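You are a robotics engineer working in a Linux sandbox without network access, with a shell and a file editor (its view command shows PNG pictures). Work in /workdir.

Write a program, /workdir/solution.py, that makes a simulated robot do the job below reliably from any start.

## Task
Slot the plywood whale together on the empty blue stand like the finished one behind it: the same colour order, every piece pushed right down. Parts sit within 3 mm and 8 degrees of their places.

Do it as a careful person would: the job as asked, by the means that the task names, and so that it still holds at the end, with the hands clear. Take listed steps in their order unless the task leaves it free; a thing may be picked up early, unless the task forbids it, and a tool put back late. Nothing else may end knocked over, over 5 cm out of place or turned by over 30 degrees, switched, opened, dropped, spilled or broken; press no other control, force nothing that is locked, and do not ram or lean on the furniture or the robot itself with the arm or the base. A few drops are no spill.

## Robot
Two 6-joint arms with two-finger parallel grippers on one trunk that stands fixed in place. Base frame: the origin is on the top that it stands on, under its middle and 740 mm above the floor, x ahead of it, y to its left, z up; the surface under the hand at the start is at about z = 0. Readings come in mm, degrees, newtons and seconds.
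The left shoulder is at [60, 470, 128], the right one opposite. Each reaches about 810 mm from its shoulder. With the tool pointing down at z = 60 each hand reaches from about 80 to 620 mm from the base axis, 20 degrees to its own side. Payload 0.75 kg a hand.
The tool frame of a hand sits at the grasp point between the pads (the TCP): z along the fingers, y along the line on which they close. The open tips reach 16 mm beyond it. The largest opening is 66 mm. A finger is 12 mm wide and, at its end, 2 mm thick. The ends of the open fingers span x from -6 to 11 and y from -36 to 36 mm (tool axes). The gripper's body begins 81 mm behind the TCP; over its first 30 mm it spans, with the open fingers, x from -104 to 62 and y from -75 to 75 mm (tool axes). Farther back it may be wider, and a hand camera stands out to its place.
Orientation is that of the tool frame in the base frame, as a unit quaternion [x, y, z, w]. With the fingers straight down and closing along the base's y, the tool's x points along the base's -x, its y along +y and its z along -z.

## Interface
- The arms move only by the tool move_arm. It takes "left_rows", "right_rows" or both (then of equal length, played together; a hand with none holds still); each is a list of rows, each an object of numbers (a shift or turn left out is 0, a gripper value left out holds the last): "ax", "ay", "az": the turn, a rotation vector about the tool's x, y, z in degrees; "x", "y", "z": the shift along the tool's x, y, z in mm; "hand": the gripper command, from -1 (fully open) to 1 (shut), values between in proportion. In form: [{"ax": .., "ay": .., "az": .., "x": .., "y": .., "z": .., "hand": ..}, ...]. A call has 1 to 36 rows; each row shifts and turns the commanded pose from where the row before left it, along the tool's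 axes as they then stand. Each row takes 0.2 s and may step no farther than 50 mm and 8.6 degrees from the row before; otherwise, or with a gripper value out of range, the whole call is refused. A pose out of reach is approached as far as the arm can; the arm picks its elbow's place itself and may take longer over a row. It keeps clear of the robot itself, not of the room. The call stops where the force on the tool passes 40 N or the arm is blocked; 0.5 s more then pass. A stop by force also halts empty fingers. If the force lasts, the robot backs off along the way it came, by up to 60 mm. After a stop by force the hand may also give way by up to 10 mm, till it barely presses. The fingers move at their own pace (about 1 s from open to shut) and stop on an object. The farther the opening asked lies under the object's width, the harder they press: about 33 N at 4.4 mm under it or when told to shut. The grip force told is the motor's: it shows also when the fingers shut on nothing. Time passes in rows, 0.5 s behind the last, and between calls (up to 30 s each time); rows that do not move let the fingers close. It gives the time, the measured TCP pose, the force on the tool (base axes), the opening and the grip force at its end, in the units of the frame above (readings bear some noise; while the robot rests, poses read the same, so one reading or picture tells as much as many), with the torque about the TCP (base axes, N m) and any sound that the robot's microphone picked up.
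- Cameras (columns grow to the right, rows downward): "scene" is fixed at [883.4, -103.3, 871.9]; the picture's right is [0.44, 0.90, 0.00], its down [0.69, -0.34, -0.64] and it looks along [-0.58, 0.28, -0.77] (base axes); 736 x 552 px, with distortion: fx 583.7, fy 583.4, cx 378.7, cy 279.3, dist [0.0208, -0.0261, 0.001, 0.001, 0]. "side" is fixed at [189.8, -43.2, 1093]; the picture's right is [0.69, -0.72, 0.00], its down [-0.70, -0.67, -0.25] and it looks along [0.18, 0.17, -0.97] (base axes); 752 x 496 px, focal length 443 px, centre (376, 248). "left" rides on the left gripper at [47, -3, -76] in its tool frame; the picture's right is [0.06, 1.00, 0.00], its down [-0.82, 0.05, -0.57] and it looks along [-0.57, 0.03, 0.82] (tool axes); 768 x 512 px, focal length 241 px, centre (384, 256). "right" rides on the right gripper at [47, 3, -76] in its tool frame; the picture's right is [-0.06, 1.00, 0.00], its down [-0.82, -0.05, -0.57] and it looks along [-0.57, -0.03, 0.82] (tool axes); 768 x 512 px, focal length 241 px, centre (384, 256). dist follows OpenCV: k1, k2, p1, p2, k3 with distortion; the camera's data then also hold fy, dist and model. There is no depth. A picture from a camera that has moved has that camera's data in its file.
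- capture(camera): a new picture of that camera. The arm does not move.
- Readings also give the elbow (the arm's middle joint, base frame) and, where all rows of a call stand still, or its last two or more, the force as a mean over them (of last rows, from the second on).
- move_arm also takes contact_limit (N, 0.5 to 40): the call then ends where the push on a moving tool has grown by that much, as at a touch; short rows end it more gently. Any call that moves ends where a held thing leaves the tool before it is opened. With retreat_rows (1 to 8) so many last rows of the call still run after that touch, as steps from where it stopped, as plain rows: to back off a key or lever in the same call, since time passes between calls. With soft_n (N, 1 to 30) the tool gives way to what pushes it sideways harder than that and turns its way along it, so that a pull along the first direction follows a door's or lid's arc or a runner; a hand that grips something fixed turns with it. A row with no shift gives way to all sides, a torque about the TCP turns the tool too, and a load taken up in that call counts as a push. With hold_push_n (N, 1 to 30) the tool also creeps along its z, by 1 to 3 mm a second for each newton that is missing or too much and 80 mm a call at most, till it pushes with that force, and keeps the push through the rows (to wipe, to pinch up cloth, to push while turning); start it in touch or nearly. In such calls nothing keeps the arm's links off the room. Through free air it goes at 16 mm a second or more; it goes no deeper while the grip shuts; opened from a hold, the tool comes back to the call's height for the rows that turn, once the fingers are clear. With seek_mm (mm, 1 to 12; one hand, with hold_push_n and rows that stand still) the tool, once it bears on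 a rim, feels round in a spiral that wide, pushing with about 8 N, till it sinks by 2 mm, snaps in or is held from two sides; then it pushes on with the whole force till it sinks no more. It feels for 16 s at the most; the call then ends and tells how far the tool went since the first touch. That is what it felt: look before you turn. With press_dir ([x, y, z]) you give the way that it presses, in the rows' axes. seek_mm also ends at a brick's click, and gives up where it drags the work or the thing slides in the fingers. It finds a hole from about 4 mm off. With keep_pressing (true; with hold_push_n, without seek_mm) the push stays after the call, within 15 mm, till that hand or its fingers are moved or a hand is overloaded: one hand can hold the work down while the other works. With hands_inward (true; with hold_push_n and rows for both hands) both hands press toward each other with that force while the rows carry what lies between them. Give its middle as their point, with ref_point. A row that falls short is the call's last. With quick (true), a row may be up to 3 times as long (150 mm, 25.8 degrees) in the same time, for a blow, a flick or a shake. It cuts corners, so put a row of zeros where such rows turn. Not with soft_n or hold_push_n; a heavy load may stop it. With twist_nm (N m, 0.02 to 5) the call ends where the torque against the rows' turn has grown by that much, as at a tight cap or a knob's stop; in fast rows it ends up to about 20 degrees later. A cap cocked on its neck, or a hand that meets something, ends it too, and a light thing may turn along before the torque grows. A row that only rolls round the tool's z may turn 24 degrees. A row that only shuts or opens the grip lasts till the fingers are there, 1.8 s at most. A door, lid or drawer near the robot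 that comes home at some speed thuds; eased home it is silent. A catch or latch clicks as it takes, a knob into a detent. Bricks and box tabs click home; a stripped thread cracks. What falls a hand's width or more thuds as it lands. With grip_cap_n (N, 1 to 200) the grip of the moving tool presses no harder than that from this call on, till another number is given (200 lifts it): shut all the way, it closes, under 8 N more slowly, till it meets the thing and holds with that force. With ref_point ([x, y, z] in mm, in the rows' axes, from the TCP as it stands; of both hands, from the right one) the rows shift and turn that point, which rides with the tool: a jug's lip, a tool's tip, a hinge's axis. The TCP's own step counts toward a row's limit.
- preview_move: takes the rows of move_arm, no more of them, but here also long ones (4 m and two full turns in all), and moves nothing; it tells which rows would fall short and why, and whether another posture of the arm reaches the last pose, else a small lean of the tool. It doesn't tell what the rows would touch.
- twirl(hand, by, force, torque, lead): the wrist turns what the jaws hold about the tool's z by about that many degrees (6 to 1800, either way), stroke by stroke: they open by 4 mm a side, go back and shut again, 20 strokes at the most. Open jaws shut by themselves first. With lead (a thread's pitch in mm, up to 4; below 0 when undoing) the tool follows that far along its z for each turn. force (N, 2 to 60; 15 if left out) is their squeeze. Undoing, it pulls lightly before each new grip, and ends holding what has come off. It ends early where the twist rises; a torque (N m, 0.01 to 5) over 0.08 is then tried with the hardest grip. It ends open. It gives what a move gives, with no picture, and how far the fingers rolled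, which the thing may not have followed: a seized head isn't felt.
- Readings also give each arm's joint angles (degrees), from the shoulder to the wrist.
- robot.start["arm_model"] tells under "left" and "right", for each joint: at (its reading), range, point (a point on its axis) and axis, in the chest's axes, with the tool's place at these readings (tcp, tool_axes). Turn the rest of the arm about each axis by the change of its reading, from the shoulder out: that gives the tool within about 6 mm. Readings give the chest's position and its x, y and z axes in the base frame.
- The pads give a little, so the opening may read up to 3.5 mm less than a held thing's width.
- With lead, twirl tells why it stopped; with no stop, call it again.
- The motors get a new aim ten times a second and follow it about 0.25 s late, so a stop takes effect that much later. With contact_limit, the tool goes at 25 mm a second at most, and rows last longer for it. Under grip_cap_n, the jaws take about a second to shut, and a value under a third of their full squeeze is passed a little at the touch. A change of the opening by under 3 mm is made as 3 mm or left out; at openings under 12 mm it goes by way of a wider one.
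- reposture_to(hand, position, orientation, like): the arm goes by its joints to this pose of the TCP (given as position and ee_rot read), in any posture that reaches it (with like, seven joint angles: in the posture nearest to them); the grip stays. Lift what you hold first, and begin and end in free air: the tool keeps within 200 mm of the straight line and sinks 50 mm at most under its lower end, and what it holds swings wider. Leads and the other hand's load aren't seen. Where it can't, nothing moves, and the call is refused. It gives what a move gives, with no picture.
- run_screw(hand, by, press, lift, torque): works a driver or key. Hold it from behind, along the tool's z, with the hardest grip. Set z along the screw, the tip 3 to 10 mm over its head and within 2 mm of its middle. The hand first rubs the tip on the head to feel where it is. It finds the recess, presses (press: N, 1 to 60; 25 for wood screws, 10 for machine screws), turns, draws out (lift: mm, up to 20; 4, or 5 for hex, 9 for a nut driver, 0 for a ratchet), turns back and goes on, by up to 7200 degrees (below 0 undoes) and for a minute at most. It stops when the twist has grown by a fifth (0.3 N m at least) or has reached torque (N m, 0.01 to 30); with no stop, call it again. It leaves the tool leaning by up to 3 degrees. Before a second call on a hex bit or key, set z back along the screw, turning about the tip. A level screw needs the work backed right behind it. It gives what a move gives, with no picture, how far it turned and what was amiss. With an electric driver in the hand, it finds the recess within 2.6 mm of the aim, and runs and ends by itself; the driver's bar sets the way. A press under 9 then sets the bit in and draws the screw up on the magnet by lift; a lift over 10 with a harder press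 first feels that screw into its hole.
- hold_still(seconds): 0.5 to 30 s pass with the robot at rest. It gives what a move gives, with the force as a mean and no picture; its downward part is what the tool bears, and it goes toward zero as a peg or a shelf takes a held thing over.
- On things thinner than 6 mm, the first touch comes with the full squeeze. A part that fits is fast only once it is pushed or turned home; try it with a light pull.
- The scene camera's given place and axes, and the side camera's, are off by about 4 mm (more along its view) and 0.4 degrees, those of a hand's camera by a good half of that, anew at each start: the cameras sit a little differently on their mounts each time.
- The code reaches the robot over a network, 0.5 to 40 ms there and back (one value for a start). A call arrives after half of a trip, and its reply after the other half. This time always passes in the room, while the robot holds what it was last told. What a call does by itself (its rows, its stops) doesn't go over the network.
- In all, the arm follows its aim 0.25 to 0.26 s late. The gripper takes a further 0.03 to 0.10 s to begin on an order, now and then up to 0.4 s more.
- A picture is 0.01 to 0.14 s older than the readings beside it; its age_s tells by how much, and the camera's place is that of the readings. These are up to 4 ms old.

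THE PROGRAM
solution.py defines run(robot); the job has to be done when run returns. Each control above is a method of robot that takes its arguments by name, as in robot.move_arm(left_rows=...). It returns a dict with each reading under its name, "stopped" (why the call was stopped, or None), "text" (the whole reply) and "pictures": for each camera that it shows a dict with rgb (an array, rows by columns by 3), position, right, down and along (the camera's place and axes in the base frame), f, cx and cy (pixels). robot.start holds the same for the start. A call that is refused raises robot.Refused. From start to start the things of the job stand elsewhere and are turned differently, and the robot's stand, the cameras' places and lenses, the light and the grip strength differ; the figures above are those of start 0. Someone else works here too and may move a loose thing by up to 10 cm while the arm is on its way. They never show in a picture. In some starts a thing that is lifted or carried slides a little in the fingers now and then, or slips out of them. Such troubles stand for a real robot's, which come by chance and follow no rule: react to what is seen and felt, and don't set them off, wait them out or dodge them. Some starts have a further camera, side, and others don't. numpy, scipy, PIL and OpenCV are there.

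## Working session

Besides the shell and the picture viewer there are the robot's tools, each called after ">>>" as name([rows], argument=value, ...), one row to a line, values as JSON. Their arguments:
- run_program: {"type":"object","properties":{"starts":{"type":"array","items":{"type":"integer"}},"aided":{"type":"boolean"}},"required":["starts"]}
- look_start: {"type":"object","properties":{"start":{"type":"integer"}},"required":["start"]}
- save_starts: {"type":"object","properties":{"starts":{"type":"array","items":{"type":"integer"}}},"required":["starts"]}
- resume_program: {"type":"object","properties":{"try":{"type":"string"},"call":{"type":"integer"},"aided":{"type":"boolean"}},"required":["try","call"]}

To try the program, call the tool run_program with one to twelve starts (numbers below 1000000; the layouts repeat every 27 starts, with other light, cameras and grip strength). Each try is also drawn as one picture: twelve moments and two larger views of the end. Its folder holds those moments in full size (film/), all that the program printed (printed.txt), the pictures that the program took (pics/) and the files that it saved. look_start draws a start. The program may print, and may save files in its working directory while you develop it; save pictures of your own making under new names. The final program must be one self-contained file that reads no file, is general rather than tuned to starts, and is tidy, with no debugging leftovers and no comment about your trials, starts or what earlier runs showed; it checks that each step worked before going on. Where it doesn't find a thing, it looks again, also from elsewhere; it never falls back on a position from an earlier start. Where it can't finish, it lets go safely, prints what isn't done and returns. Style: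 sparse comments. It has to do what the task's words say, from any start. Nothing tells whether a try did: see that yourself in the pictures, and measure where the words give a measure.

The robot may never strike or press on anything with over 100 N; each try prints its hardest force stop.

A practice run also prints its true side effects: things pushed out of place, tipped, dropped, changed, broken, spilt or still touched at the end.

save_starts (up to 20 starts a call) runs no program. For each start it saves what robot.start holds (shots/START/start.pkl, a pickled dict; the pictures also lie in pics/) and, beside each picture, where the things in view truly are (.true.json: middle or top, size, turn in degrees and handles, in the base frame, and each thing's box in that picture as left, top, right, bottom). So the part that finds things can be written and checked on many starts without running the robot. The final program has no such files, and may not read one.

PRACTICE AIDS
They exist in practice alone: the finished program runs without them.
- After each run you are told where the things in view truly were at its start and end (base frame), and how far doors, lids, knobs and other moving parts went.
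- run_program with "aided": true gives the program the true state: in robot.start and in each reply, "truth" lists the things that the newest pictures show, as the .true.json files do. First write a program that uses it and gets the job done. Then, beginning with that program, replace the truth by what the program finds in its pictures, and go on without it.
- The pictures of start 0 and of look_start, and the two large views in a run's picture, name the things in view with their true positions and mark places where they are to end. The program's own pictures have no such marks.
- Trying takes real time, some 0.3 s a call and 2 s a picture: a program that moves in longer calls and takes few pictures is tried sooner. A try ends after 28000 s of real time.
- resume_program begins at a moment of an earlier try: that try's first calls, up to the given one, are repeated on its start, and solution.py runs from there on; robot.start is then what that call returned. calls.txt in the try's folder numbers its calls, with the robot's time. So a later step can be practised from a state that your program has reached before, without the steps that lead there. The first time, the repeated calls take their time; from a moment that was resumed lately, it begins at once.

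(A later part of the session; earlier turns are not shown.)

```bash
cd /workdir && cat src/[a-i]_*.py > solution.py && wc -l solution.py && python3 -m py_compile solution.py && (python3 -m pyflakes solution.py 2>&1 | head); grep -n "open(\|pickle\|truth\|imwrite\|trace\|watchdog\|while \|print(" solution.py; echo ---; grep -n "#" solution.py | cut -c1-170; echo; timeout 280 python3 dev/mock.py 3 --blind 2>&1 | tail -3
```

```text
1978 solution.py
python3.13: No module named pyflakes
4:and cameras are off their readings. One hand carries a part while the other's camera watches it go in.
1604:        print(trouble)
1610:    """Builds the whale: one hand holds a part while the other's camera watches it go in."""
1978:    print("Not in place: " + ", ".join(job.undone()) if job.undone() else "The whale is finished.")
---
19:# ---------------------------------------------------------------- frames
64:# ---------------------------------------------------------------- shapes
176:# ---------------------------------------------------------------- the kit (mm)
182:# from the head: place along the back, slot bottom, the back's height on the head's and on the tail's side
241:# ---------------------------------------------------------------- what is where
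317:# ---------------------------------------------------------------- seeing
319:# hue, its spread, least and most saturation, after balancing on the table's colour
648:# ---------------------------------------------------------------- arms
655:# along the tool's z: a finger's back and front, and how far its outside stands from the gap
1004:# ---------------------------------------------------------------- grasps and postures
1123:# ---------------------------------------------------------------- moving and looking
1128:# how far a thing may lie from where it is believed to be (mm and degrees, along and about its axes)
1244:            # seen edge on, a plate doesn't show how it lies in its own plane
1313:# ---------------------------------------------------------------- finding the things
1592:# ---------------------------------------------------------------- the job

mock missing [] 14
The whale is finished.
calls 252 rows 2965 pics 139 time 28.782511472702026
```

```bash
cd /workdir && cat src/i_job.py
```

```text
# ---------------------------------------------------------------- the job

Step = namedtuple("Step", "arm grasp place seat")
LET_GO, LIGHT_GRIP, FULL_GRIP = 14.0, 2, 200
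ASIDE = [(0, 0), (0, 0), (1.2, 0.9), (-1.2, -0.9), (1.2, -0.9), (-1.2, 0.9)]


def attempt(step, *arguments):
    """Runs a step; tells and gives what kept it from working."""
    try:
        step(*arguments)
    except Stuck as trouble:
        print(trouble)
        return trouble
    return None


class Job(Table):
    """Builds the whale: one hand holds a part while the other's camera watches it go in."""

    def plan(self, part):
        """The next step on the cheapest way of the part to a seat, if there is one."""
        room, here, holder = self.room(but=part), part.world(), self.holder(part)
        holds = list(itertools.product(self.arms, part.pinches))
        if holder is None:
            grasps = part.pinches + (part.rims + part.edges if part.parent is None else [])
            starts = [(pick_strain(arm, here, g, room), arm, g) for arm, g in itertools.product(self.arms, grasps)]
        else:
            starts = [(0, holder, Grasp(-4, inv(part.pose), PLY if holder.gap < 2 * PLY else holder.gap))]
            holds += [starts[0][1:]] if holder.gap < 2 * PLY else []
        ends = []
        for (arm, g), seat in itertools.product(holds, part.seats):
            T = part.host.world() @ seat @ g.frame
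            cost = strain(arm, [T, T @ BACK_OFF, shift(z=part.entry + 22) @ T], LET_GO, room, 2 if g.price >= 0 else -1)
            if np.isfinite(cost):
                ends.append((cost + g.price, arm, g, seat))
        for cost, arm, last, seat in cheapest(ends, 2):
            ends += [(cost + 25 + g.price, arm.other, g, None) for g in part.pinches + part.rims if crowding(g, last) < 5]
        starts, ends = ([(cost + part.wariness(*rest[:2]), *rest) for cost, *rest in cheapest(options, None)] for options in (starts, ends))
        routes = [(first + last + 8 * (a is not b), a, g, b, h, seat) for first, a, g in starts
                  for last, b, h, seat in ends if a is not b or (g is h and seat is not None)]
        routes = [(cost + (0 if a is b else crowding(g, h)), a, g, b, h, seat) for cost, a, g, b, h, seat in cheapest(routes, 1500)]
        for _, a, g, b, h, seat in cheapest(routes, 200):
            if a is b:
                return Step(a, g, None, seat)
            place = meeting_place(a, g, b, h, room, self.rng)
            if place is not None:
                return Step(a, g, None, seat) if holder is None else Step(b, h, place, seat)
        return None

    def watch(self, arm, part, poses):
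        """Brings the free arm to where its camera best sees the part at these poses."""
        holder = arm.other
        postures = np.nan_to_num(holder.chain.joints(np.array(poses) @ inv(part.pose)))
        foot = np.mean([T[:3, 3] for T in poses], axis=0) + [0, 0, 15]
        q, cameras = viewpoints(arm, foot, self.rng, 4000, (150, 320), (15, 65))
        rays = foot - cameras[:, :3, 3]
        cost = (np.linalg.norm(rays, axis=1) / 100 - 2.5 * abs(unit(rays) @ poses[0][:3, 1])
                + np.linalg.norm((q - arm.q) * EFFORT, axis=1) / 150)
        room, order = self.room(arm, balls=map(holder.balls, postures)), np.argsort(cost)
        order = order[room.clearance(*arm.chain.balls(q[order], hand_balls(WIDE)), far=30) > 24][:25]
        if not len(order):
            raise Stuck(f"no view of the {part.name}")
        others = [t for t in self.scene if t is not part]
        for k, (T, posture) in itertools.product(order, zip(poses, postures)):
            eye = self.blind_eye(arm, cameras[k], [self.fixtures, holder.balls(posture, hand_balls(PLY))])
            ghost = Thing("ghost", pose=T, shape=part.shape)
            own, _, across, _ = eye.outline(ghost, others + [ghost])
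            J = eye.slopes(ghost, own, across)[1]
            cov = np.linalg.inv(J.T @ J / 4 + np.diag(1 / np.square([4, 1, 4, 1, 5, 1])))
            cost[k] += 5 * np.sqrt(cov.diagonal() @ [1, 0, 1, 0, 1, 0]) / len(poses)
        arm.open_to(WIDE)
        self.go_to_any(arm, q[order[np.argsort(cost[order])]])

    def confirm(self, cameras, thing, *subjects):
        """Looks, and gives up the step unless the thing, and a held subject, show about where they were."""
        loads = [arm.load for arm in self.arms if arm.load is not None]
        limits = [(each, each.world(), mm, degrees) for each, mm, degrees in [(thing, 14, 8), *((load, 40, 25) for load in loads)]]
        for load in loads:
            self.belief.loosen(load, *self.slack(load))
        fit = self.look(cameras, *dict.fromkeys([*subjects, thing]))[1]
        for each, before, mm, degrees in limits:
            move = to_vec(inv(before) @ each.world())
            if each not in self.scene or np.linalg.norm(move[:3]) > mm or np.linalg.norm(move[3:]) > degrees:
                raise Stuck(f"the {each.name} has moved")
        for each in [thing, *loads]:
            share, count = fit.support(*self.group(each))
            if share < 0.3 and count > 25:
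                if each not in loads:
                    self.forget(each)
                raise Stuck(f"the {each.name} isn't where it was")

    def take(self, arm, part, grasp):
        """From just in front of the part: moves in and shuts."""
        arm.line(part.world() @ grasp.frame @ shift(z=-16))
        arm.settle(part.world() @ grasp.frame @ shift(z=-16), PAD, 2.5 if grasp.width == PLY else 1.5)
        arm.line(part.world() @ grasp.frame, 4, free=grasp.width == PLY)
        arm.settle(part.world() @ grasp.frame, PAD, 1.5 if grasp.width == PLY else 4, 2)
        miss = to_vec(inv(arm.pose() @ shift(*PAD)) @ part.world() @ grasp.frame @ shift(*PAD))
        arm.grip(0)
        if not -4 < arm.gap - grasp.width < 2.5:
            arm.grip(opening(grasp.width))
            raise Stuck(f"the {part.name} isn't in the fingers")
        pad = grasp.frame @ shift(*PAD)
        pose = shift(*PAD) @ from_vec(miss * [1, 0, 1, 0, 1, 0]) @ inv(pad)
        self.belief.put(part, arm.hand, pose, IN_HAND if grasp.width == PLY else BY_EDGES, pad)
        arm.load = part

    def pick(self, arm, part, grasp):
        source, T = part.parent, part.world() @ grasp.frame
        arm.open_to(WIDE)
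        over, *others = arm.chain.joints(np.array([shift(z=70) @ T @ BACK_OFF, T @ BACK_OFF, T, shift(z=90) @ T]))
        self.make_room(arm, [over, *others])
        if joint_room(over) > 0 and self.room().clearance(*arm.chain.balls(over, arm.bulk())) > 15:
            self.go(arm, over)
        self.confirm([arm.camera, self.fixed[0]], part, *self.roots())
        arm.open_to(opening(grasp.width))
        self.go(arm, arm.chain.joints(part.world() @ grasp.frame @ BACK_OFF))
        self.confirm([arm.camera], part, *self.roots())
        self.take(arm, part, grasp)
        if source is not part.host:
            for holder in self.holders:
                self.belief.loosen(holder, ON_TABLE * (source in (holder, None)))
            arm.line(shift(z=22) @ arm.pose(), 5, free=False)
            for _ in range(3):
                arm.line(shift(z=34) @ arm.pose(), 12)
                if self.gaps(arm, [arm.q])[0] > 3:
                    break

    def drag(self, part):
        """Slides a fallen part under the fingertips to where it can be grasped. One that stands on edge topples."""
        room, here, table = self.room(but=part), part.world(), self.table_top()
        if abs(here[2, 1]) > 0.7:
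            solid = part.shape.in_space(part.shape.inner_points(2, 5), -PLY / 2 * np.sign(here[2, 1]))
            spot = apply(here, solid[np.linalg.norm(solid - part.shape.middle, axis=1).argmin()])
        else:
            spot = max(apply(here, part.shape.in_space(part.shape.rim)), key=lambda point: point[2]) - [0, 0, 2]
        centres, ways = part.shape.balls(here)[:, :3], []
        rooms = [Room([t], self.fixtures, -50, self.walls) for t in self.scene if t is not part]
        for angle, length in itertools.product(range(0, 360, 20), (35, 60, 90, 130)):
            way = apply(turn("z", angle), (length, 0, 0))
            swept = np.array([centres, centres * [1, 1, 0] + [0, 0, PLY / 2]])[:, None] + np.linspace(0, way, 10)[:, None]
            gaps = np.vstack([each.clearance(swept, np.array([PLY / 2])) for each in rooms])
            if (gaps.min(1) > np.minimum(gaps[:, 0], 8) - 2).all() and cv2.pointPolygonTest(table, (spot + way)[:2].tolist(), True) > 10:
                cost = min(pick_strain(arm, shift(*way) @ here, g, room) for arm in self.arms for g in part.edges if g.price == 8)
                ways.append((min(cost, 30) + length / 40 - gaps[:, -1].min() / 10, way))
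        for _, way in cheapest(ways, 12):
            hands = []
            for arm, azimuth, tilt, roll in itertools.product(self.arms, range(0, 360, 30), (15, 32, 48), range(0, 360, 90)):
                T = shift(*spot) @ turn("z", azimuth) @ turn("y", 180 - tilt) @ turn("z", roll) @ shift(-5.5, 0, -16)
                poses = [shift(*way * share) @ T @ move for share in np.linspace(0, 1, 5) for move in (np.eye(4), BACK_OFF)]
                hands.append((strain(arm, poses, 0, room, 2) + tilt / 10, arm, T))
            cost, arm, T = min(hands, key=lambda option: option[0])
            if np.isfinite(cost):
                arm.open_to(0)
                self.go(arm, arm.chain.joints(T @ BACK_OFF))
                arm.line(T @ shift(z=-10))
                arm.line(shift(z=-3) @ T, 4, free=False)
                arm.line(shift(*way - [0, 0, 3]) @ T, 5, free=False)
                part.pose = shift(*way) @ here
                arm.line(arm.pose() @ BACK_OFF)
                return self.forget(part)
        raise NotNow(f"the {part.name} is out of reach")

    def hand_over(self, part, taker, grasp, place):
        giver = taker.other
        self.park(taker)
        self.go(giver, giver.chain.joints(place @ inv(part.pose)))
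        self.watch(taker, part, [part.world()])
        self.confirm([taker.camera], part, part)
        taker.open_to(opening(grasp.width))
        self.go(taker, taker.chain.joints(part.world() @ grasp.frame @ BACK_OFF), 15)
        self.confirm([taker.camera], part, part)
        self.take(taker, part, grasp)
        giver.load = None
        giver.grip(opening(giver.gap))
        giver.line(giver.pose() @ BACK_OFF, 8)

    def insert(self, arm, part, seat):
        def above(height):
            return part.host.world() @ shift(z=height) @ seat

        def hand(height, aside=(0, 0)):
            return above(height) @ shift(*aside) @ inv(part.pose)

        def check(*cameras):
            self.touched(part)
            self.confirm(cameras, self.stand, self.stand, part)

        def push(height, aside=(0, 0)):
            """Lowers the part by short steps as long as it follows, and looks how high it then is."""
            start = max(part.offset()[2], height)
            for z in np.linspace(start, height, int((start - height) / 13) + 2)[1:]:
                arm.line(hand(z, aside), 3, free=False)
                if part.offset()[2] > z + 4:
                    break
            check(watcher.camera)
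            return part.offset()[2]

        def pass_gate(top, bottom, tries):
            if tries or part.offset()[2] < top:
                self.draw_up(arm, hand(top + 5))
            else:
                arm.line(hand(top + 5), 5, top == part.entry)
            check(watcher.camera, arm.camera)
            arm.settle(hand(top + 2.5, ASIDE[tries]), apply(part.pose, part.feet), 0.7 if part is self.body else 1.3, 6 if top == part.entry else 3)
            return push(bottom, ASIDE[tries]) < bottom + 3

        watcher = arm.other
        if not part.meshed():
            self.go(arm, arm.chain.joints(hand(part.entry + 22)))
        self.watch(watcher, part, [above(part.entry + 10), above(0)])
        check(watcher.camera, arm.camera)
        part.tumbled = False
        for top, bottom in part.gates:
            if part.offset()[2] > bottom + 3 and not any(pass_gate(top, bottom, k) for k in range(len(ASIDE))):
                raise Stuck(f"the {part.name} doesn't go in")
        for beyond, enough in ((4, 1.2), (8, 2.2), (11, 2.2)):
            if push(-beyond) < enough:
                break
        self.leave_in_slot(arm)
        self.look([watcher.camera, arm.camera], self.stand, part)

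    def draw_up(self, arm, goal):
        """A piece is held so lightly that it turns in the fingers rather than wedge and take the whale along."""
        try:
            arm.squeeze(FULL_GRIP if arm.load is self.body else LIGHT_GRIP)
            arm.line(goal, 4, free=False)
        finally:
            arm.squeeze(FULL_GRIP)

    def touched(self, part):
        self.belief.loosen(self.stand, ON_TABLE * 0.7)
        if part is not self.body:
            self.belief.loosen(self.body, IN_STAND)

    def leave_in_slot(self, arm):
        part, height = arm.load, arm.load.offset()[2]
        arm.relax()
        self.belief.put(part, part.host, shift(z=height if height > 2.2 else 0) @ part.nearest_seat(), IN_SLOT)
        self.touched(part)
        arm.load = None
        arm.grip(LET_GO)
        arm.line(arm.pose() @ BACK_OFF, 8)

    def check_load(self, arm):
        part, arm.load = arm.load, None
        if part.parent is arm.hand:
            arm.grip(0)
            if arm.gap > EMPTY:
                arm.load = part
            else:
                self.forget(part)
                part.parent = None

    def withdraw(self, arm):
        """Gets a hand out into free air. A part that sticks in the whale is left there."""
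        part, start = arm.load, arm.pose()
        if part is not None and part.meshed():
            if not part.caught():
                self.draw_up(arm, shift(z=11) @ start)
                if arm.pose()[2, 3] > start[2, 3] + 6:
                    return self.draw_up(arm, shift(z=part.entry + 20 - part.offset()[2]) @ arm.pose())
                arm.line(start, 3, free=False)
            self.leave_in_slot(arm)
        else:
            goal = start @ BACK_OFF if part is None else shift(z=30) @ start
            now, then = self.gaps(arm, [arm.q, arm.chain.joints(goal)])
            if now < (12 if self.lost_at is None else 60) and then > now - 1:
                if part is None:
                    arm.open_to(max(arm.gap, LET_GO))
                arm.line(goal, free=False)
            lowest = (arm.balls() @ [0, 0, 1, -1]).min()
            if self.lost_at is not None and lowest < UNKNOWN_HEIGHT:
                goal = shift(z=min(UNKNOWN_HEIGHT - lowest, 90)) @ arm.pose()
                now, then = self.gaps(arm, [arm.q, arm.chain.joints(goal)])
                if then > min(now, 20) - 1:
                    arm.line(goal, free=False)

    def recover(self):
        for step, loaded in ((self.check_load, True), (self.withdraw, False), (self.withdraw, True),
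                             (self.park, False), (self.park, True), (self.park, False)):
            for arm in self.arms:
                if (arm.load is not None) == loaded:
                    attempt(step, arm)

    def set_down(self, arm):
        """Lays the arm's load on a free spot of the table."""
        part, table = arm.load, self.table_top()
        room, things = self.room(arm, floor=0), self.room(arm, floor=-100)
        for lean, x, y, yaw in self.rng.uniform((-70, 0, -450, -180), (70, 450, 450, 180), (4000, 4)):
            T = on_table(x, y, yaw) @ turn("x", lean) @ turn("y", 4 * yaw) @ shift(*-part.shape.middle)
            T[2, 3] += PLY - apply(T, part.shape.in_space(part.shape.poly))[:, 2].min()
            T, balls = T @ inv(part.pose), part.shape.balls(T)
            if (cv2.pointPolygonTest(table, (x, y), True) > 30 and things.clearance(balls[:, :3], balls[:, 3]) > 40
                    and np.isfinite(strain(arm, [T, T @ BACK_OFF, shift(z=150) @ T], opening(arm.gap), room, 4))):
                self.go(arm, arm.chain.joints(shift(z=150) @ T))
                arm.line(T, 8, free=False)
                self.forget(part)
                arm.load = part.parent = None
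                arm.grip(opening(arm.gap))
                return arm.line(arm.pose() @ BACK_OFF)
        raise Stuck(f"no place to put the {part.name} down")

    def advance(self, part):
        """Takes the next step with the part, from wherever it is."""
        if len(self.questions(part)):
            return self.survey(part)
        step, holder = self.plan(part), self.holder(part)
        if step is None and part.parent is None:
            return self.drag(part)
        if step is None:
            raise (NotNow if holder is None else Stuck)(f"the {part.name} is out of reach")
        try:
            if holder is None:
                self.pick(step.arm, part, step.grasp)
            elif holder is step.arm:
                self.insert(holder, part, step.seat)
            else:
                self.hand_over(part, step.arm, step.grasp, step.place)
        except Stuck:
            part.setbacks.append(step[:2])
            raise

    def fit(self, part):
        """Takes one step after another, whatever became of the last, till the part is seated."""
        for _ in range(20):
            if part in self.scene and part.seated():
                return
            trouble = attempt(self.advance, part)
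            if trouble is not None:
                self.recover()
            if isinstance(trouble, NotNow):
                break
        for arm in self.arms:
            if arm.load is not None:
                self.set_down(arm)

    def inspect(self):
        """Measures anew, from both hands, how each part sits."""
        for arm in self.arms:
            postures, cameras = self.free_viewpoints(arm, apply(self.stand.world(), (0, 0, 90)), (220, 300))
            if len(postures):
                arm.open_to(WIDE)
                self.go_to_any(arm, postures[np.argsort(cameras[:, 2, 3] + 0.3 * np.linalg.norm((postures - arm.q) * EFFORT, axis=1))], 30)
        fitted = [part for part in self.parts if part.parent is part.host]
        for part in fitted:
            self.belief.loosen(part, IN_STAND if part is self.body else IN_SLOT)
        self.look([arm.camera for arm in self.arms], self.stand, *fitted)

    def insist(self, step, *arguments):
        for _ in range(2):
            if attempt(step, *arguments) is None:
                return
            self.recover()
        step(*arguments)

    def build(self):
        for arm in self.arms:
            attempt(arm.rise_if_stretched)
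            self.insist(self.park, arm)
        self.insist(self.find_kit)
        for arm in self.arms:
            self.insist(self.calibrate, arm)
        for _ in range(3):
            for part in [self.body, *self.ribs[::-1], self.spout, self.tail]:
                if self.missing(self.holders):
                    self.insist(self.survey)
                if part is self.body or self.body.seated():
                    self.fit(part)
            self.insist(self.inspect)
            if not self.undone():
                return

    def undone(self):
        return [part.name for part in self.parts if not (part in self.scene and part.seated())]


def run(robot):
    job = Job(robot)
    if attempt(job.build) is not None:
        job.recover()
    for arm in job.arms:
        if arm.load is not None:
            attempt(job.set_down, arm)
        attempt(job.park, arm)
    print("Not in place: " + ", ".join(job.undone()) if job.undone() else "The whale is finished.")
```

>>> run_program(starts=[70011,70310,70609,70907,71206,71505,71804,72102,72401,72705,73004,73303])

```text
start 70011: the program ran to its end; ended at 801 s after 390 calls; force stops 0; side effects: none; picture: runs/035_start70011/film.png
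truly, at the start (base frame, mm): blue whale stand middle [260.0, 80.0, 12.0], turned 89.0 degrees; whale body middle [137.0, 146.0, 78.0], turned 71.0 degrees; red whale rib middle [351.0, -196.0, 61.0], turned 56.0 degrees; orange whale rib middle [292.0, 304.0, 60.0], turned 59.0 degrees; yellow whale rib middle [335.0, 376.0, 58.0], turned 59.0 degrees; green whale rib middle [304.0, -265.0, 54.0], turned 56.0 degrees; blue whale rib middle [270.0, 268.0, 48.0], turned 59.0 degrees; purple whale rib middle [375.0, -161.0, 43.0], turned 56.0 degrees; whale tail middle [327.0, -231.0, 43.0], turned 56.0 degrees; whale spout middle [313.0, 340.0, 43.0], turned 59.0 degrees; grooved block middle [339.0, -213.0, 11.0], turned 56.0 degrees; grooved block middle [303.0, 322.0, 11.0], turned 59.0 degrees; grooved rail middle [132.0, 131.0, 11.0], turned 71.0 degrees; finished whale model middle [51.0, -210.0, 92.0], turned 124.0 degrees
truly, at the end (base frame, mm): blue whale stand middle [260.0, 80.0, 12.0], turned 89.0 degrees; whale body middle [260.0, 89.0, 78.0], turned 89.0 degrees; red whale rib middle [259.0, 13.0, 95.0], turned -91.0 degrees; orange whale rib middle [259.0, 41.0, 94.0], turned 88.0 degrees; yellow whale rib middle [260.0, 69.0, 92.0], turned 89.0 degrees; green whale rib middle [260.0, 97.0, 88.0], turned -91.0 degrees; blue whale rib middle [261.0, 125.0, 82.0], turned 89.0 degrees; purple whale rib middle [261.0, 153.0, 77.0], turned 88.0 degrees; whale tail middle [262.0, 209.0, 147.0], turned 89.0 degrees; whale spout middle [258.0, -17.0, 137.0], turned 88.0 degrees; grooved block middle [302.0, 322.0, 11.0], turned 59.0 degrees; grooved block middle [339.0, -214.0, 11.0], turned 56.0 degrees; finished whale model middle [51.0, -210.0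, 92.0], turned 124.0 degrees; grooved rail middle [132.0, 131.0, 11.0], turned 71.0 degrees
The whale is finished.

start 70310: the program ran to its end; ended at 1001 s after 437 calls; force stops 0; side effects: none; picture: runs/035_start70310/film.png
truly, at the start (base frame, mm): blue whale stand middle [153.0, 9.0, 12.0], turned -92.0 degrees; whale body middle [300.0, -23.0, 78.0], turned -80.0 degrees; red whale rib middle [165.0, 247.0, 61.0], turned -59.0 degrees; orange whale rib middle [206.0, -283.0, 60.0], turned -76.0 degrees; yellow whale rib middle [226.0, -365.0, 58.0], turned -76.0 degrees; green whale rib middle [121.0, 319.0, 54.0], turned -59.0 degrees; blue whale rib middle [196.0, -242.0, 48.0], turned -76.0 degrees; purple whale rib middle [186.0, 211.0, 43.0], turned -59.0 degrees; whale tail middle [143.0, 283.0, 43.0], turned -59.0 degrees; whale spout middle [216.0, -324.0, 43.0], turned -76.0 degrees; finished whale model middle [391.0, 308.0, 92.0], turned -48.0 degrees; grooved rail middle [297.0, -7.0, 11.0], turned -80.0 degrees; grooved block middle [211.0, -304.0, 11.0], turned -76.0 degrees; grooved block middle [154.0, 265.0, 11.0], turned -59.0 degrees
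truly, at the end (base frame, mm): blue whale stand middle [153.0, 9.0, 12.0], turned -92.0 degrees; whale body middle [152.0, 0.0, 78.0], turned -92.0 degrees; red whale rib middle [155.0, 75.0, 95.0], turned -92.0 degrees; orange whale rib middle [154.0, 47.0, 94.0], turned 88.0 degrees; yellow whale rib middle [153.0, 19.0, 92.0], turned -92.0 degrees; green whale rib middle [152.0, -9.0, 88.0], turned -92.0 degrees; blue whale rib middle [151.0, -37.0, 82.0], turned -92.0 degrees; purple whale rib middle [150.0, -65.0, 77.0], turned 88.0 degrees; whale tail middle [147.0, -121.0, 147.0], turned 88.0 degrees; whale spout middle [157.0, 105.0, 137.0], turned -92.0 degrees; finished whale model middle [391.0, 308.0, 92.0], turned -48.0 degrees; grooved block middle [211.0, -304.0, 11.0], turned -76.0 degrees; grooved block middle [153.0, 266.0, 11.0], turned -59.0 degrees
the orange rib isn't where it was
The whale is finished.

start 70609: the program ran to its end; ended at 930 s after 437 calls; force stops 0; side effects: none; picture: runs/035_start70609/film.png
truly, at the start (base frame, mm): blue whale stand middle [197.0, -16.0, 12.0], turned 91.0 degrees; whale body middle [96.0, 20.0, 78.0], turned 91.0 degrees; red whale rib middle [115.0, -235.0, 61.0], turned 78.0 degrees; orange whale rib middle [192.0, 233.0, 60.0], turned 84.0 degrees; yellow whale rib middle [201.0, 317.0, 58.0], turned 84.0 degrees; green whale rib middle [97.0, -317.0, 54.0], turned 78.0 degrees; blue whale rib middle [188.0, 192.0, 48.0], turned 84.0 degrees; purple whale rib middle [124.0, -194.0, 43.0], turned 78.0 degrees; whale tail middle [106.0, -276.0, 43.0], turned 78.0 degrees; whale spout middle [197.0, 275.0, 43.0], turned 84.0 degrees; grooved block middle [111.0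, -256.0, 11.0], turned 78.0 degrees; grooved block middle [195.0, 254.0, 11.0], turned 84.0 degrees; grooved rail middle [97.0, 4.0, 11.0], turned 91.0 degrees
truly, at the end (base frame, mm): blue whale stand middle [197.0, -17.0, 12.0], turned 91.0 degrees; whale body middle [197.0, -8.0, 78.0], turned 91.0 degrees; red whale rib middle [199.0, -83.0, 95.0], turned -89.0 degrees; orange whale rib middle [198.0, -55.0, 94.0], turned 91.0 degrees; yellow whale rib middle [197.0, -27.0, 92.0], turned 91.0 degrees; green whale rib middle [197.0, 1.0, 88.0], turned -89.0 degrees; blue whale rib middle [196.0, 29.0, 82.0], turned 91.0 degrees; purple whale rib middle [195.0, 56.0, 77.0], turned 91.0 degrees; whale tail middle [194.0, 112.0, 147.0], turned -89.0 degrees; whale spout middle [200.0, -113.0, 137.0], turned -89.0 degrees; grooved block middle [194.0, 255.0, 11.0], turned 84.0 degrees; grooved block middle [111.0, -256.0, 11.0], turned 78.0 degrees
The whale is finished.

start 70907: the program ran to its end; ended at 1004 s after 472 calls; force stops 0; side effects: none; picture: runs/035_start70907/film.png
truly, at the start (base frame, mm): blue whale stand middle [348.0, 77.0, 12.0], turned 72.0 degrees; whale body middle [180.0, 147.0, 78.0], turned 73.0 degrees; red whale rib middle [355.0, -146.0, 61.0], turned 94.0 degrees; orange whale rib middle [240.0, 387.0, 60.0], turned 56.0 degrees; yellow whale rib middle [286.0, 457.0, 58.0], turned 56.0 degrees; green whale rib middle [361.0, -230.0, 54.0], turned 94.0 degrees; blue whale rib middle [216.0, 353.0, 48.0], turned 56.0 degrees; purple whale rib middle [352.0, -104.0, 43.0], turned 94.0 degrees; whale tail middle [358.0, -188.0, 43.0], turned 94.0 degrees; whale spout middle [263.0, 422.0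, 43.0], turned 56.0 degrees; grooved block middle [356.0, -167.0, 11.0], turned 94.0 degrees; grooved block middle [251.0, 405.0, 11.0], turned 56.0 degrees; grooved rail middle [176.0, 132.0, 11.0], turned 73.0 degrees
truly, at the end (base frame, mm): blue whale stand middle [349.0, 77.0, 12.0], turned 71.0 degrees; whale body middle [351.0, 86.0, 78.0], turned 71.0 degrees; red whale rib middle [328.0, 14.0, 95.0], turned 72.0 degrees; orange whale rib middle [336.0, 41.0, 94.0], turned 71.0 degrees; yellow whale rib middle [345.0, 67.0, 92.0], turned 72.0 degrees; green whale rib middle [354.0, 93.0, 88.0], turned -108.0 degrees; blue whale rib middle [363.0, 120.0, 82.0], turned 72.0 degrees; purple whale rib middle [372.0, 147.0, 77.0], turned -108.0 degrees; whale tail middle [390.0, 200.0, 147.0], turned -108.0 degrees; whale spout middle [318.0, -14.0, 137.0], turned 72.0 degrees; grooved block middle [252.0, 405.0, 11.0], turned 56.0 degrees; grooved block middle [356.0, -167.0, 11.0], turned 94.0 degrees; grooved rail middle [176.0, 132.0, 11.0], turned 73.0 degrees
the left arm was stopped: stopped in row 10 (left hand): the held thing left the tool; the commanded pose is now the measured one
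The whale is finished.

start 71206: the program ran to its end; ended at 939 s after 436 calls; force stops 0; side effects: none; picture: runs/035_start71206/film.png
truly, at the start (base frame, mm): blue whale stand middle [226.0, -68.0, 12.0], turned 81.0 degrees; whale body middle [106.0, -86.0, 78.0], turned 85.0 degrees; red whale rib middle [285.0, -288.0, 61.0], turned 123.0 degrees; orange whale rib middle [70.0, 222.0, 60.0], turned 61.0 degrees; yellow whale rib middle [111.0, 296.0, 58.0], turned 61.0 degrees; green whale rib middle [330.0, -359.0, 54.0], turned 123.0 degrees; blue whale rib middle [50.0, 185.0, 48.0], turned 61.0 degrees; purple whale rib middle [262.0, -253.0, 43.0], turned 123.0 degrees; whale tail middle [307.0, -323.0, 43.0], turned 123.0 degrees; whale spout middle [90.0, 259.0, 43.0], turned 61.0 degrees; grooved block middle [296.0, -306.0, 11.0], turned 123.0 degrees; grooved rail middle [105.0, -101.0, 11.0], turned 85.0 degrees; grooved block middle [80.0, 241.0, 11.0], turned 61.0 degrees; finished whale model middle [-72.0, -208.0, 92.0], turned 112.0 degrees
truly, at the end (base frame, mm): blue whale stand middle [226.0, -68.0, 12.0], turned 81.0 degrees; whale body middle [228.0, -59.0, 78.0], turned 81.0 degrees; red whale rib middle [216.0, -133.0, 95.0], turned 81.0 degrees; orange whale rib middle [220.0, -106.0, 94.0], turned -99.0 degrees; yellow whale rib middle [224.0, -78.0, 92.0], turned -99.0 degrees; green whale rib middle [229.0, -50.0, 88.0], turned 82.0 degrees; blue whale rib middle [233.0, -23.0, 82.0], turned 81.0 degrees; purple whale rib middle [238.0, 5.0, 77.0], turned 81.0 degrees; whale tail middle [247.0, 60.0, 147.0], turned 81.0 degrees; whale spout middle [211.0, -163.0, 137.0], turned 81.0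 degrees; grooved block middle [295.0, -305.0, 11.0], turned 123.0 degrees; grooved block middle [81.0, 242.0, 11.0], turned 61.0 degrees
The whale is finished.

start 71505: the program ran to its end; ended at 1056 s after 454 calls; force stops 0; side effects: none; picture: runs/035_start71505/film.png
truly, at the start (base frame, mm): blue whale stand middle [317.0, -128.0, 12.0], turned -90.0 degrees; whale body middle [123.0, -78.0, 78.0], turned 112.0 degrees; red whale rib middle [209.0, -378.0, 61.0], turned 114.0 degrees; orange whale rib middle [319.0, 85.0, 60.0], turned 55.0 degrees; yellow whale rib middle [367.0, 154.0, 58.0], turned 55.0 degrees; green whale rib middle [244.0, -454.0, 54.0], turned 114.0 degrees; blue whale rib middle [295.0, 51.0, 48.0], turned 55.0 degrees; purple whale rib middle [192.0, -339.0, 43.0], turned 114.0 degrees; whale tail middle [227.0, -416.0, 43.0], turned 114.0 degrees; whale spout middle [343.0, 120.0, 43.0], turned 55.0 degrees; grooved block middle [331.0, 102.0, 11.0], turned 55.0 degrees; grooved rail middle [129.0, -92.0, 11.0], turned 112.0 degrees; grooved block middle [218.0, -397.0, 11.0], turned 114.0 degrees; finished whale model middle [-41.0, -218.0, 92.0], turned 107.0 degrees
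truly, at the end (base frame, mm): blue whale stand middle [317.0, -128.0, 12.0], turned -90.0 degrees; whale body middle [317.0, -137.0, 78.0], turned -90.0 degrees; red whale rib middle [317.0, -62.0, 95.0], turned 90.0 degrees; orange whale rib middle [318.0, -90.0, 94.0], turned 90.0 degrees; yellow whale rib middle [317.0, -117.0, 92.0], turned -90.0 degrees; green whale rib middle [317.0, -145.0, 88.0], turned 90.0 degrees; blue whale rib middle [317.0, -173.0, 82.0], turned -89.0 degrees; purple whale rib middle [317.0, -201.0, 77.0], turned 90.0 degrees; whale tail middle [317.0, -257.0, 147.0], turned -91.0 degrees; whale spout middle [318.0, -32.0, 137.0], turned 90.0 degrees; grooved block middle [218.0, -397.0, 11.0], turned 114.0 degrees; grooved block middle [331.0, 103.0, 11.0], turned 55.0 degrees
The whale is finished.

start 71804: the program ran to its end; ended at 860 s after 411 calls; force stops 0; side effects: none; picture: runs/035_start71804/film.png
truly, at the start (base frame, mm): blue whale stand middle [276.0, 51.0, 12.0], turned -71.0 degrees; whale body middle [95.0, 165.0, 78.0], turned 76.0 degrees; red whale rib middle [149.0, -223.0, 61.0], turned 78.0 degrees; orange whale rib middle [330.0, 343.0, 60.0], turned 127.0 degrees; yellow whale rib middle [279.0, 410.0, 58.0], turned 127.0 degrees; green whale rib middle [131.0, -305.0, 54.0], turned 78.0 degrees; blue whale rib middle [355.0, 309.0, 48.0], turned 127.0 degrees; purple whale rib middle [158.0, -182.0, 43.0], turned 78.0 degrees; whale tail middle [140.0, -264.0, 43.0], turned 78.0 degrees; whale spout middle [305.0, 376.0, 43.0], turned 127.0 degrees; grooved block middle [317.0, 359.0, 11.0], turned 127.0 degrees; grooved block middle [144.0, -244.0, 11.0], turned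 78.0 degrees; grooved rail middle [91.0, 150.0, 11.0], turned 76.0 degrees; finished whale model middle [-2.0, -212.0, 92.0], turned 96.0 degrees
truly, at the end (base frame, mm): blue whale stand middle [277.0, 51.0, 12.0], turned -71.0 degrees; whale body middle [280.0, 42.0, 78.0], turned -71.0 degrees; red whale rib middle [255.0, 113.0, 95.0], turned -71.0 degrees; orange whale rib middle [264.0, 87.0, 94.0], turned 109.0 degrees; yellow whale rib middle [273.0, 60.0, 92.0], turned 109.0 degrees; green whale rib middle [282.0, 34.0, 88.0], turned -70.0 degrees; blue whale rib middle [292.0, 8.0, 82.0], turned 109.0 degrees; purple whale rib middle [300.0, -19.0, 77.0], turned -71.0 degrees; whale tail middle [319.0, -72.0, 147.0], turned -71.0 degrees; whale spout middle [246.0, 142.0, 137.0], turned 109.0 degrees; grooved block middle [316.0, 361.0, 11.0], turned 127.0 degrees; grooved block middle [145.0, -242.0, 11.0], turned 77.0 degrees; finished whale model middle [-2.0, -212.0, 92.0], turned 96.0 degrees
The whale is finished.

start 72102: the program ran to its end; ended at 924 s after 429 calls; force stops 0; side effects: none; picture: runs/035_start72102/film.png
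truly, at the start (base frame, mm): blue whale stand middle [335.0, 57.0, 12.0], turned 71.0 degrees; whale body middle [175.0, 94.0, 78.0], turned 71.0 degrees; red whale rib middle [157.0, -158.0, 61.0], turned 89.0 degrees; orange whale rib middle [230.0, 388.0, 60.0], turned 86.0 degrees; yellow whale rib middle [237.0, 472.0, 58.0], turned 86.0 degrees; green whale rib middle [155.0, -242.0, 54.0], turned 89.0 degrees; blue whale rib middle [227.0, 346.0, 48.0], turned 86.0 degrees; purple whale rib middle [158.0, -116.0, 43.0], turned 89.0 degrees; whale tail middle [156.0, -200.0, 43.0], turned 89.0 degrees; whale spout middle [234.0, 430.0, 43.0], turned 86.0 degrees; grooved rail middle [170.0, 80.0, 11.0], turned 71.0 degrees; grooved block middle [232.0, 409.0, 11.0], turned 86.0 degrees; grooved block middle [157.0, -179.0, 11.0], turned 89.0 degrees
truly, at the end (base frame, mm): blue whale stand middle [335.0, 57.0, 12.0], turned 71.0 degrees; whale body middle [338.0, 66.0, 78.0], turned 71.0 degrees; red whale rib middle [313.0, -5.0, 95.0], turned -109.0 degrees; orange whale rib middle [322.0, 21.0, 94.0], turned 70.0 degrees; yellow whale rib middle [331.0, 48.0, 92.0], turned -109.0 degrees; green whale rib middle [340.0, 74.0, 88.0], turned 71.0 degrees; blue whale rib middle [350.0, 100.0, 82.0], turned 71.0 degrees; purple whale rib middle [359.0, 127.0, 77.0], turned 70.0 degrees; whale tail middle [377.0, 180.0, 147.0], turned 71.0 degrees; whale spout middle [303.0, -33.0, 137.0], turned 71.0 degrees; grooved block middle [232.0, 407.0, 11.0], turned 85.0 degrees; grooved block middle [156.0, -180.0, 11.0], turned 88.0 degrees
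the right arm was stopped: stopped in row 28 (right hand): the arm was blocked; the commanded pose is now the measured one
the right arm can't reach
the right arm was stopped: a row fell short
The whale is finished.

start 72401: the program ran to its end; ended at 912 s after 439 calls; force stops 0; side effects: none; picture: runs/035_start72401/film.png
truly, at the start (base frame, mm): blue whale stand middle [262.0, 76.0, 12.0], turned -85.0 degrees; whale body middle [104.0, 138.0, 78.0], turned 104.0 degrees; red whale rib middle [169.0, -234.0, 61.0], turned 95.0 degrees; orange whale rib middle [209.0, 350.0, 60.0], turned 79.0 degrees; yellow whale rib middle [225.0, 432.0, 58.0], turned 79.0 degrees; green whale rib middle [177.0, -318.0, 54.0], turned 95.0 degrees; blue whale rib middle [201.0, 309.0, 48.0], turned 79.0 degrees; purple whale rib middle [165.0, -192.0, 43.0], turned 95.0 degrees; whale tail middle [173.0, -276.0, 43.0], turned 95.0 degrees; whale spout middle [217.0, 391.0, 43.0], turned 79.0 degrees; grooved block middle [213.0, 370.0, 11.0], turned 79.0 degrees; grooved rail middle [108.0, 123.0, 11.0], turned 104.0 degrees; grooved block middle [171.0, -255.0, 11.0], turned 95.0 degrees
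truly, at the end (base frame, mm): blue whale stand middle [264.0, 76.0, 12.0], turned -86.0 degrees; whale body middle [264.0, 67.0, 78.0], turned -86.0 degrees; red whale rib middle [259.0, 142.0, 95.0], turned -86.0 degrees; orange whale rib middle [261.0, 114.0, 94.0], turned 94.0 degrees; yellow whale rib middle [263.0, 86.0, 92.0], turned -85.0 degrees; green whale rib middle [265.0, 58.0, 88.0], turned 95.0 degrees; blue whale rib middle [267.0, 30.0, 82.0], turned 94.0 degrees; purple whale rib middle [269.0, 3.0, 77.0], turned -84.0 degrees; whale tail middle [274.0, -53.0, 147.0], turned -86.0 degrees; whale spout middle [257.0, 172.0, 137.0], turned 94.0 degrees; grooved block middle [213.0, 369.0, 11.0], turned 79.0 degrees; grooved block middle [170.0, -257.0, 11.0], turned 95.0 degrees
The whale is finished.

start 72705: the program ran to its end; ended at 857 s after 425 calls; force stops 0; side effects: none; picture: runs/035_start72705/film.png
truly, at the start (base frame, mm): blue whale stand middle [249.0, 82.0, 12.0], turned 97.0 degrees; whale body middle [123.0, 161.0, 78.0], turned 81.0 degrees; red whale rib middle [298.0, -190.0, 61.0], turned 54.0 degrees; orange whale rib middle [228.0, 341.0, 60.0], turned 93.0 degrees; yellow whale rib middle [224.0, 425.0, 58.0], turned 93.0 degrees; green whale rib middle [248.0, -258.0, 54.0], turned 54.0 degrees; blue whale rib middle [230.0, 299.0, 48.0], turned 93.0 degrees; purple whale rib middle [323.0, -156.0, 43.0], turned 54.0 degrees; whale tail middle [273.0, -224.0, 43.0], turned 54.0 degrees; whale spout middle [226.0, 383.0, 43.0], turned 93.0 degrees; grooved block middle [227.0, 362.0, 11.0], turned 93.0 degrees; grooved rail middle [121.0, 146.0, 11.0], turned 81.0 degrees; grooved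 block middle [286.0, -207.0, 11.0], turned 54.0 degrees
truly, at the end (base frame, mm): blue whale stand middle [250.0, 82.0, 12.0], turned 97.0 degrees; whale body middle [249.0, 91.0, 78.0], turned 97.0 degrees; red whale rib middle [258.0, 17.0, 95.0], turned -83.0 degrees; orange whale rib middle [255.0, 44.0, 94.0], turned 96.0 degrees; yellow whale rib middle [251.0, 72.0, 92.0], turned 96.0 degrees; green whale rib middle [248.0, 100.0, 88.0], turned -82.0 degrees; blue whale rib middle [244.0, 128.0, 82.0], turned -84.0 degrees; purple whale rib middle [241.0, 155.0, 77.0], turned 97.0 degrees; whale tail middle [234.0, 211.0, 147.0], turned 97.0 degrees; whale spout middle [262.0, -13.0, 137.0], turned 97.0 degrees; grooved block middle [227.0, 361.0, 11.0], turned 92.0 degrees; grooved block middle [285.0, -207.0, 11.0], turned 54.0 degrees; finished whale model middle [75.0, -219.0, 92.0], turned 86.0 degrees; grooved rail middle [121.0, 146.0, 11.0], turned 81.0 degrees
The whale is finished.

start 73004: the program ran to its end; ended at 810 s after 395 calls; force stops 0; side effects: none; picture: runs/035_start73004/film.png
truly, at the start (base frame, mm): blue whale stand middle [240.0, 126.0, 12.0], turned 93.0 degrees; whale body middle [140.0, 179.0, 78.0], turned 90.0 degrees; red whale rib middle [331.0, -163.0, 61.0], turned 72.0 degrees; orange whale rib middle [319.0, 351.0, 60.0], turned 84.0 degrees; yellow whale rib middle [328.0, 434.0, 58.0], turned 84.0 degrees; green whale rib middle [305.0, -243.0, 54.0], turned 72.0 degrees; blue whale rib middle [315.0, 309.0, 48.0], turned 84.0 degrees; purple whale rib middle [344.0, -123.0, 43.0], turned 72.0 degrees; whale tail middle [318.0, -203.0, 43.0], turned 72.0 degrees; whale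 spout middle [324.0, 393.0, 43.0], turned 84.0 degrees; grooved block middle [325.0, -183.0, 11.0], turned 72.0 degrees; grooved block middle [322.0, 372.0, 11.0], turned 84.0 degrees; grooved rail middle [140.0, 164.0, 11.0], turned 90.0 degrees
truly, at the end (base frame, mm): blue whale stand middle [240.0, 125.0, 12.0], turned 93.0 degrees; whale body middle [239.0, 134.0, 78.0], turned 93.0 degrees; red whale rib middle [243.0, 59.0, 95.0], turned 92.0 degrees; orange whale rib middle [242.0, 87.0, 94.0], turned 94.0 degrees; yellow whale rib middle [240.0, 115.0, 92.0], turned 94.0 degrees; green whale rib middle [238.0, 143.0, 88.0], turned -87.0 degrees; blue whale rib middle [237.0, 171.0, 82.0], turned 93.0 degrees; purple whale rib middle [236.0, 199.0, 77.0], turned 93.0 degrees; whale tail middle [232.0, 255.0, 147.0], turned -87.0 degrees; whale spout middle [245.0, 29.0, 137.0], turned 93.0 degrees; grooved block middle [318.0, 372.0, 11.0], turned 81.0 degrees; grooved block middle [325.0, -183.0, 11.0], turned 72.0 degrees; grooved rail middle [140.0, 164.0, 11.0], turned 90.0 degrees
The whale is finished.

start 73303: the program ran to its end; ended at 890 s after 432 calls; force stops 0; side effects: none; picture: runs/035_start73303/film.png
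truly, at the start (base frame, mm): blue whale stand middle [276.0, 46.0, 12.0], turned 79.0 degrees; whale body middle [136.0, 114.0, 78.0], turned 85.0 degrees; red whale rib middle [263.0, -190.0, 61.0], turned 91.0 degrees; orange whale rib middle [282.0, 394.0, 60.0], turned 117.0 degrees; yellow whale rib middle [244.0, 468.0, 58.0], turned 117.0 degrees; green whale rib middle [264.0, -274.0, 54.0], turned 91.0 degrees; blue whale rib middle [301.0, 356.0, 48.0], turned 117.0 degrees; purple whale rib middle [263.0, -148.0, 43.0], turned 91.0 degrees; whale tail middle [264.0, -232.0, 43.0], turned 91.0 degrees; whale spout middle [263.0, 431.0, 43.0], turned 117.0 degrees; grooved block middle [272.0, 412.0, 11.0], turned 117.0 degrees; grooved block middle [264.0, -211.0, 11.0], turned 91.0 degrees
truly, at the end (base frame, mm): blue whale stand middle [276.0, 46.0, 12.0], turned 79.0 degrees; whale body middle [278.0, 54.0, 78.0], turned 79.0 degrees; red whale rib middle [263.0, -19.0, 95.0], turned 79.0 degrees; orange whale rib middle [269.0, 8.0, 94.0], turned 79.0 degrees; yellow whale rib middle [274.0, 35.0, 92.0], turned 78.0 degrees; green whale rib middle [280.0, 63.0, 88.0], turned -100.0 degrees; blue whale rib middle [285.0, 90.0, 82.0], turned 79.0 degrees; purple whale rib middle [290.0, 118.0, 77.0], turned -101.0 degrees; whale tail middle [302.0, 173.0, 147.0], turned -101.0 degrees; whale spout middle [257.0, -49.0, 137.0], turned 79.0 degrees; grooved block middle [272.0, 414.0, 11.0], turned 117.0 degrees; grooved block middle [264.0, -215.0, 11.0], turned 91.0 degrees; finished whale model middle [26.0, -217.0, 92.0], turned 106.0 degrees
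The whale is finished.
```

```bash
cd /workdir && cmp solution.py runs/035_start70011/solution.py && echo identical; for s in 70310 70907 72102; do echo "== $s"; cat runs/035_start$s/printed.txt; ls runs/035_start$s runs/035_start$s/film | tr '\n' ' '; echo; grep -n -i "stop\|block\|left the\|short" runs/035_start$s/calls.txt | cut -c1-220 | head; done; head -30 runs/035_start72102/calls.txt | cut -c1-200
```

```text
identical
== 70310
the orange rib isn't where it was
The whale is finished.
runs/035_start70310: calls.txt film film.png pics printed.txt solution.py  runs/035_start70310/film: 00_0s.png 01_51s.png 02_104s.png 03_152s.png 04_204s.png 05_275s.png 06_363s.png 07_496s.png 08_630s.png 09_754s.png 10_860s.png 11_1001s.png 
== 70907
the left arm was stopped: stopped in row 10 (left hand): the held thing left the tool; the commanded pose is now the measured one
The whale is finished.
runs/035_start70907: calls.txt film film.png pics printed.txt solution.py  runs/035_start70907/film: 00_0s.png 01_40s.png 02_101s.png 03_154s.png 04_214s.png 05_288s.png 06_434s.png 07_552s.png 08_683s.png 09_766s.png 10_892s.png 11_1004s.png 
== 72102
the right arm was stopped: stopped in row 28 (right hand): the arm was blocked; the commanded pose is now the measured one
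the right arm can't reach
the right arm was stopped: a row fell short
The whale is finished.
runs/035_start72102: calls.txt film film.png pics printed.txt solution.py  runs/035_start72102/film: 00_0s.png 01_37s.png 02_87s.png 03_122s.png 04_177s.png 05_241s.png 06_334s.png 07_467s.png 08_614s.png 09_704s.png 10_828s.png 11_924s.png 
1 3.7 s move_arm
2 7.0 s move_arm
3 13.6 s move_arm
4 14.4 s move_arm
5 19.9 s move_arm
6 19.9 s capture
7 28.9 s move_arm
8 28.9 s capture
9 37.0 s move_arm
10 37.0 s capture
11 42.9 s move_arm
12 42.9 s capture
13 49.8 s move_arm
14 49.8 s capture
15 56.5 s move_arm
16 56.5 s capture
17 62.8 s move_arm
18 62.8 s capture
19 72.3 s move_arm
20 77.2 s move_arm
21 77.2 s capture
22 87.2 s move_arm
23 88.1 s move_arm
24 88.1 s capture
25 97.3 s move_arm
26 101.8 s move_arm
27 101.8 s capture
28 109.6 s move_arm
29 109.6 s capture
30 119.2 s move_arm
```

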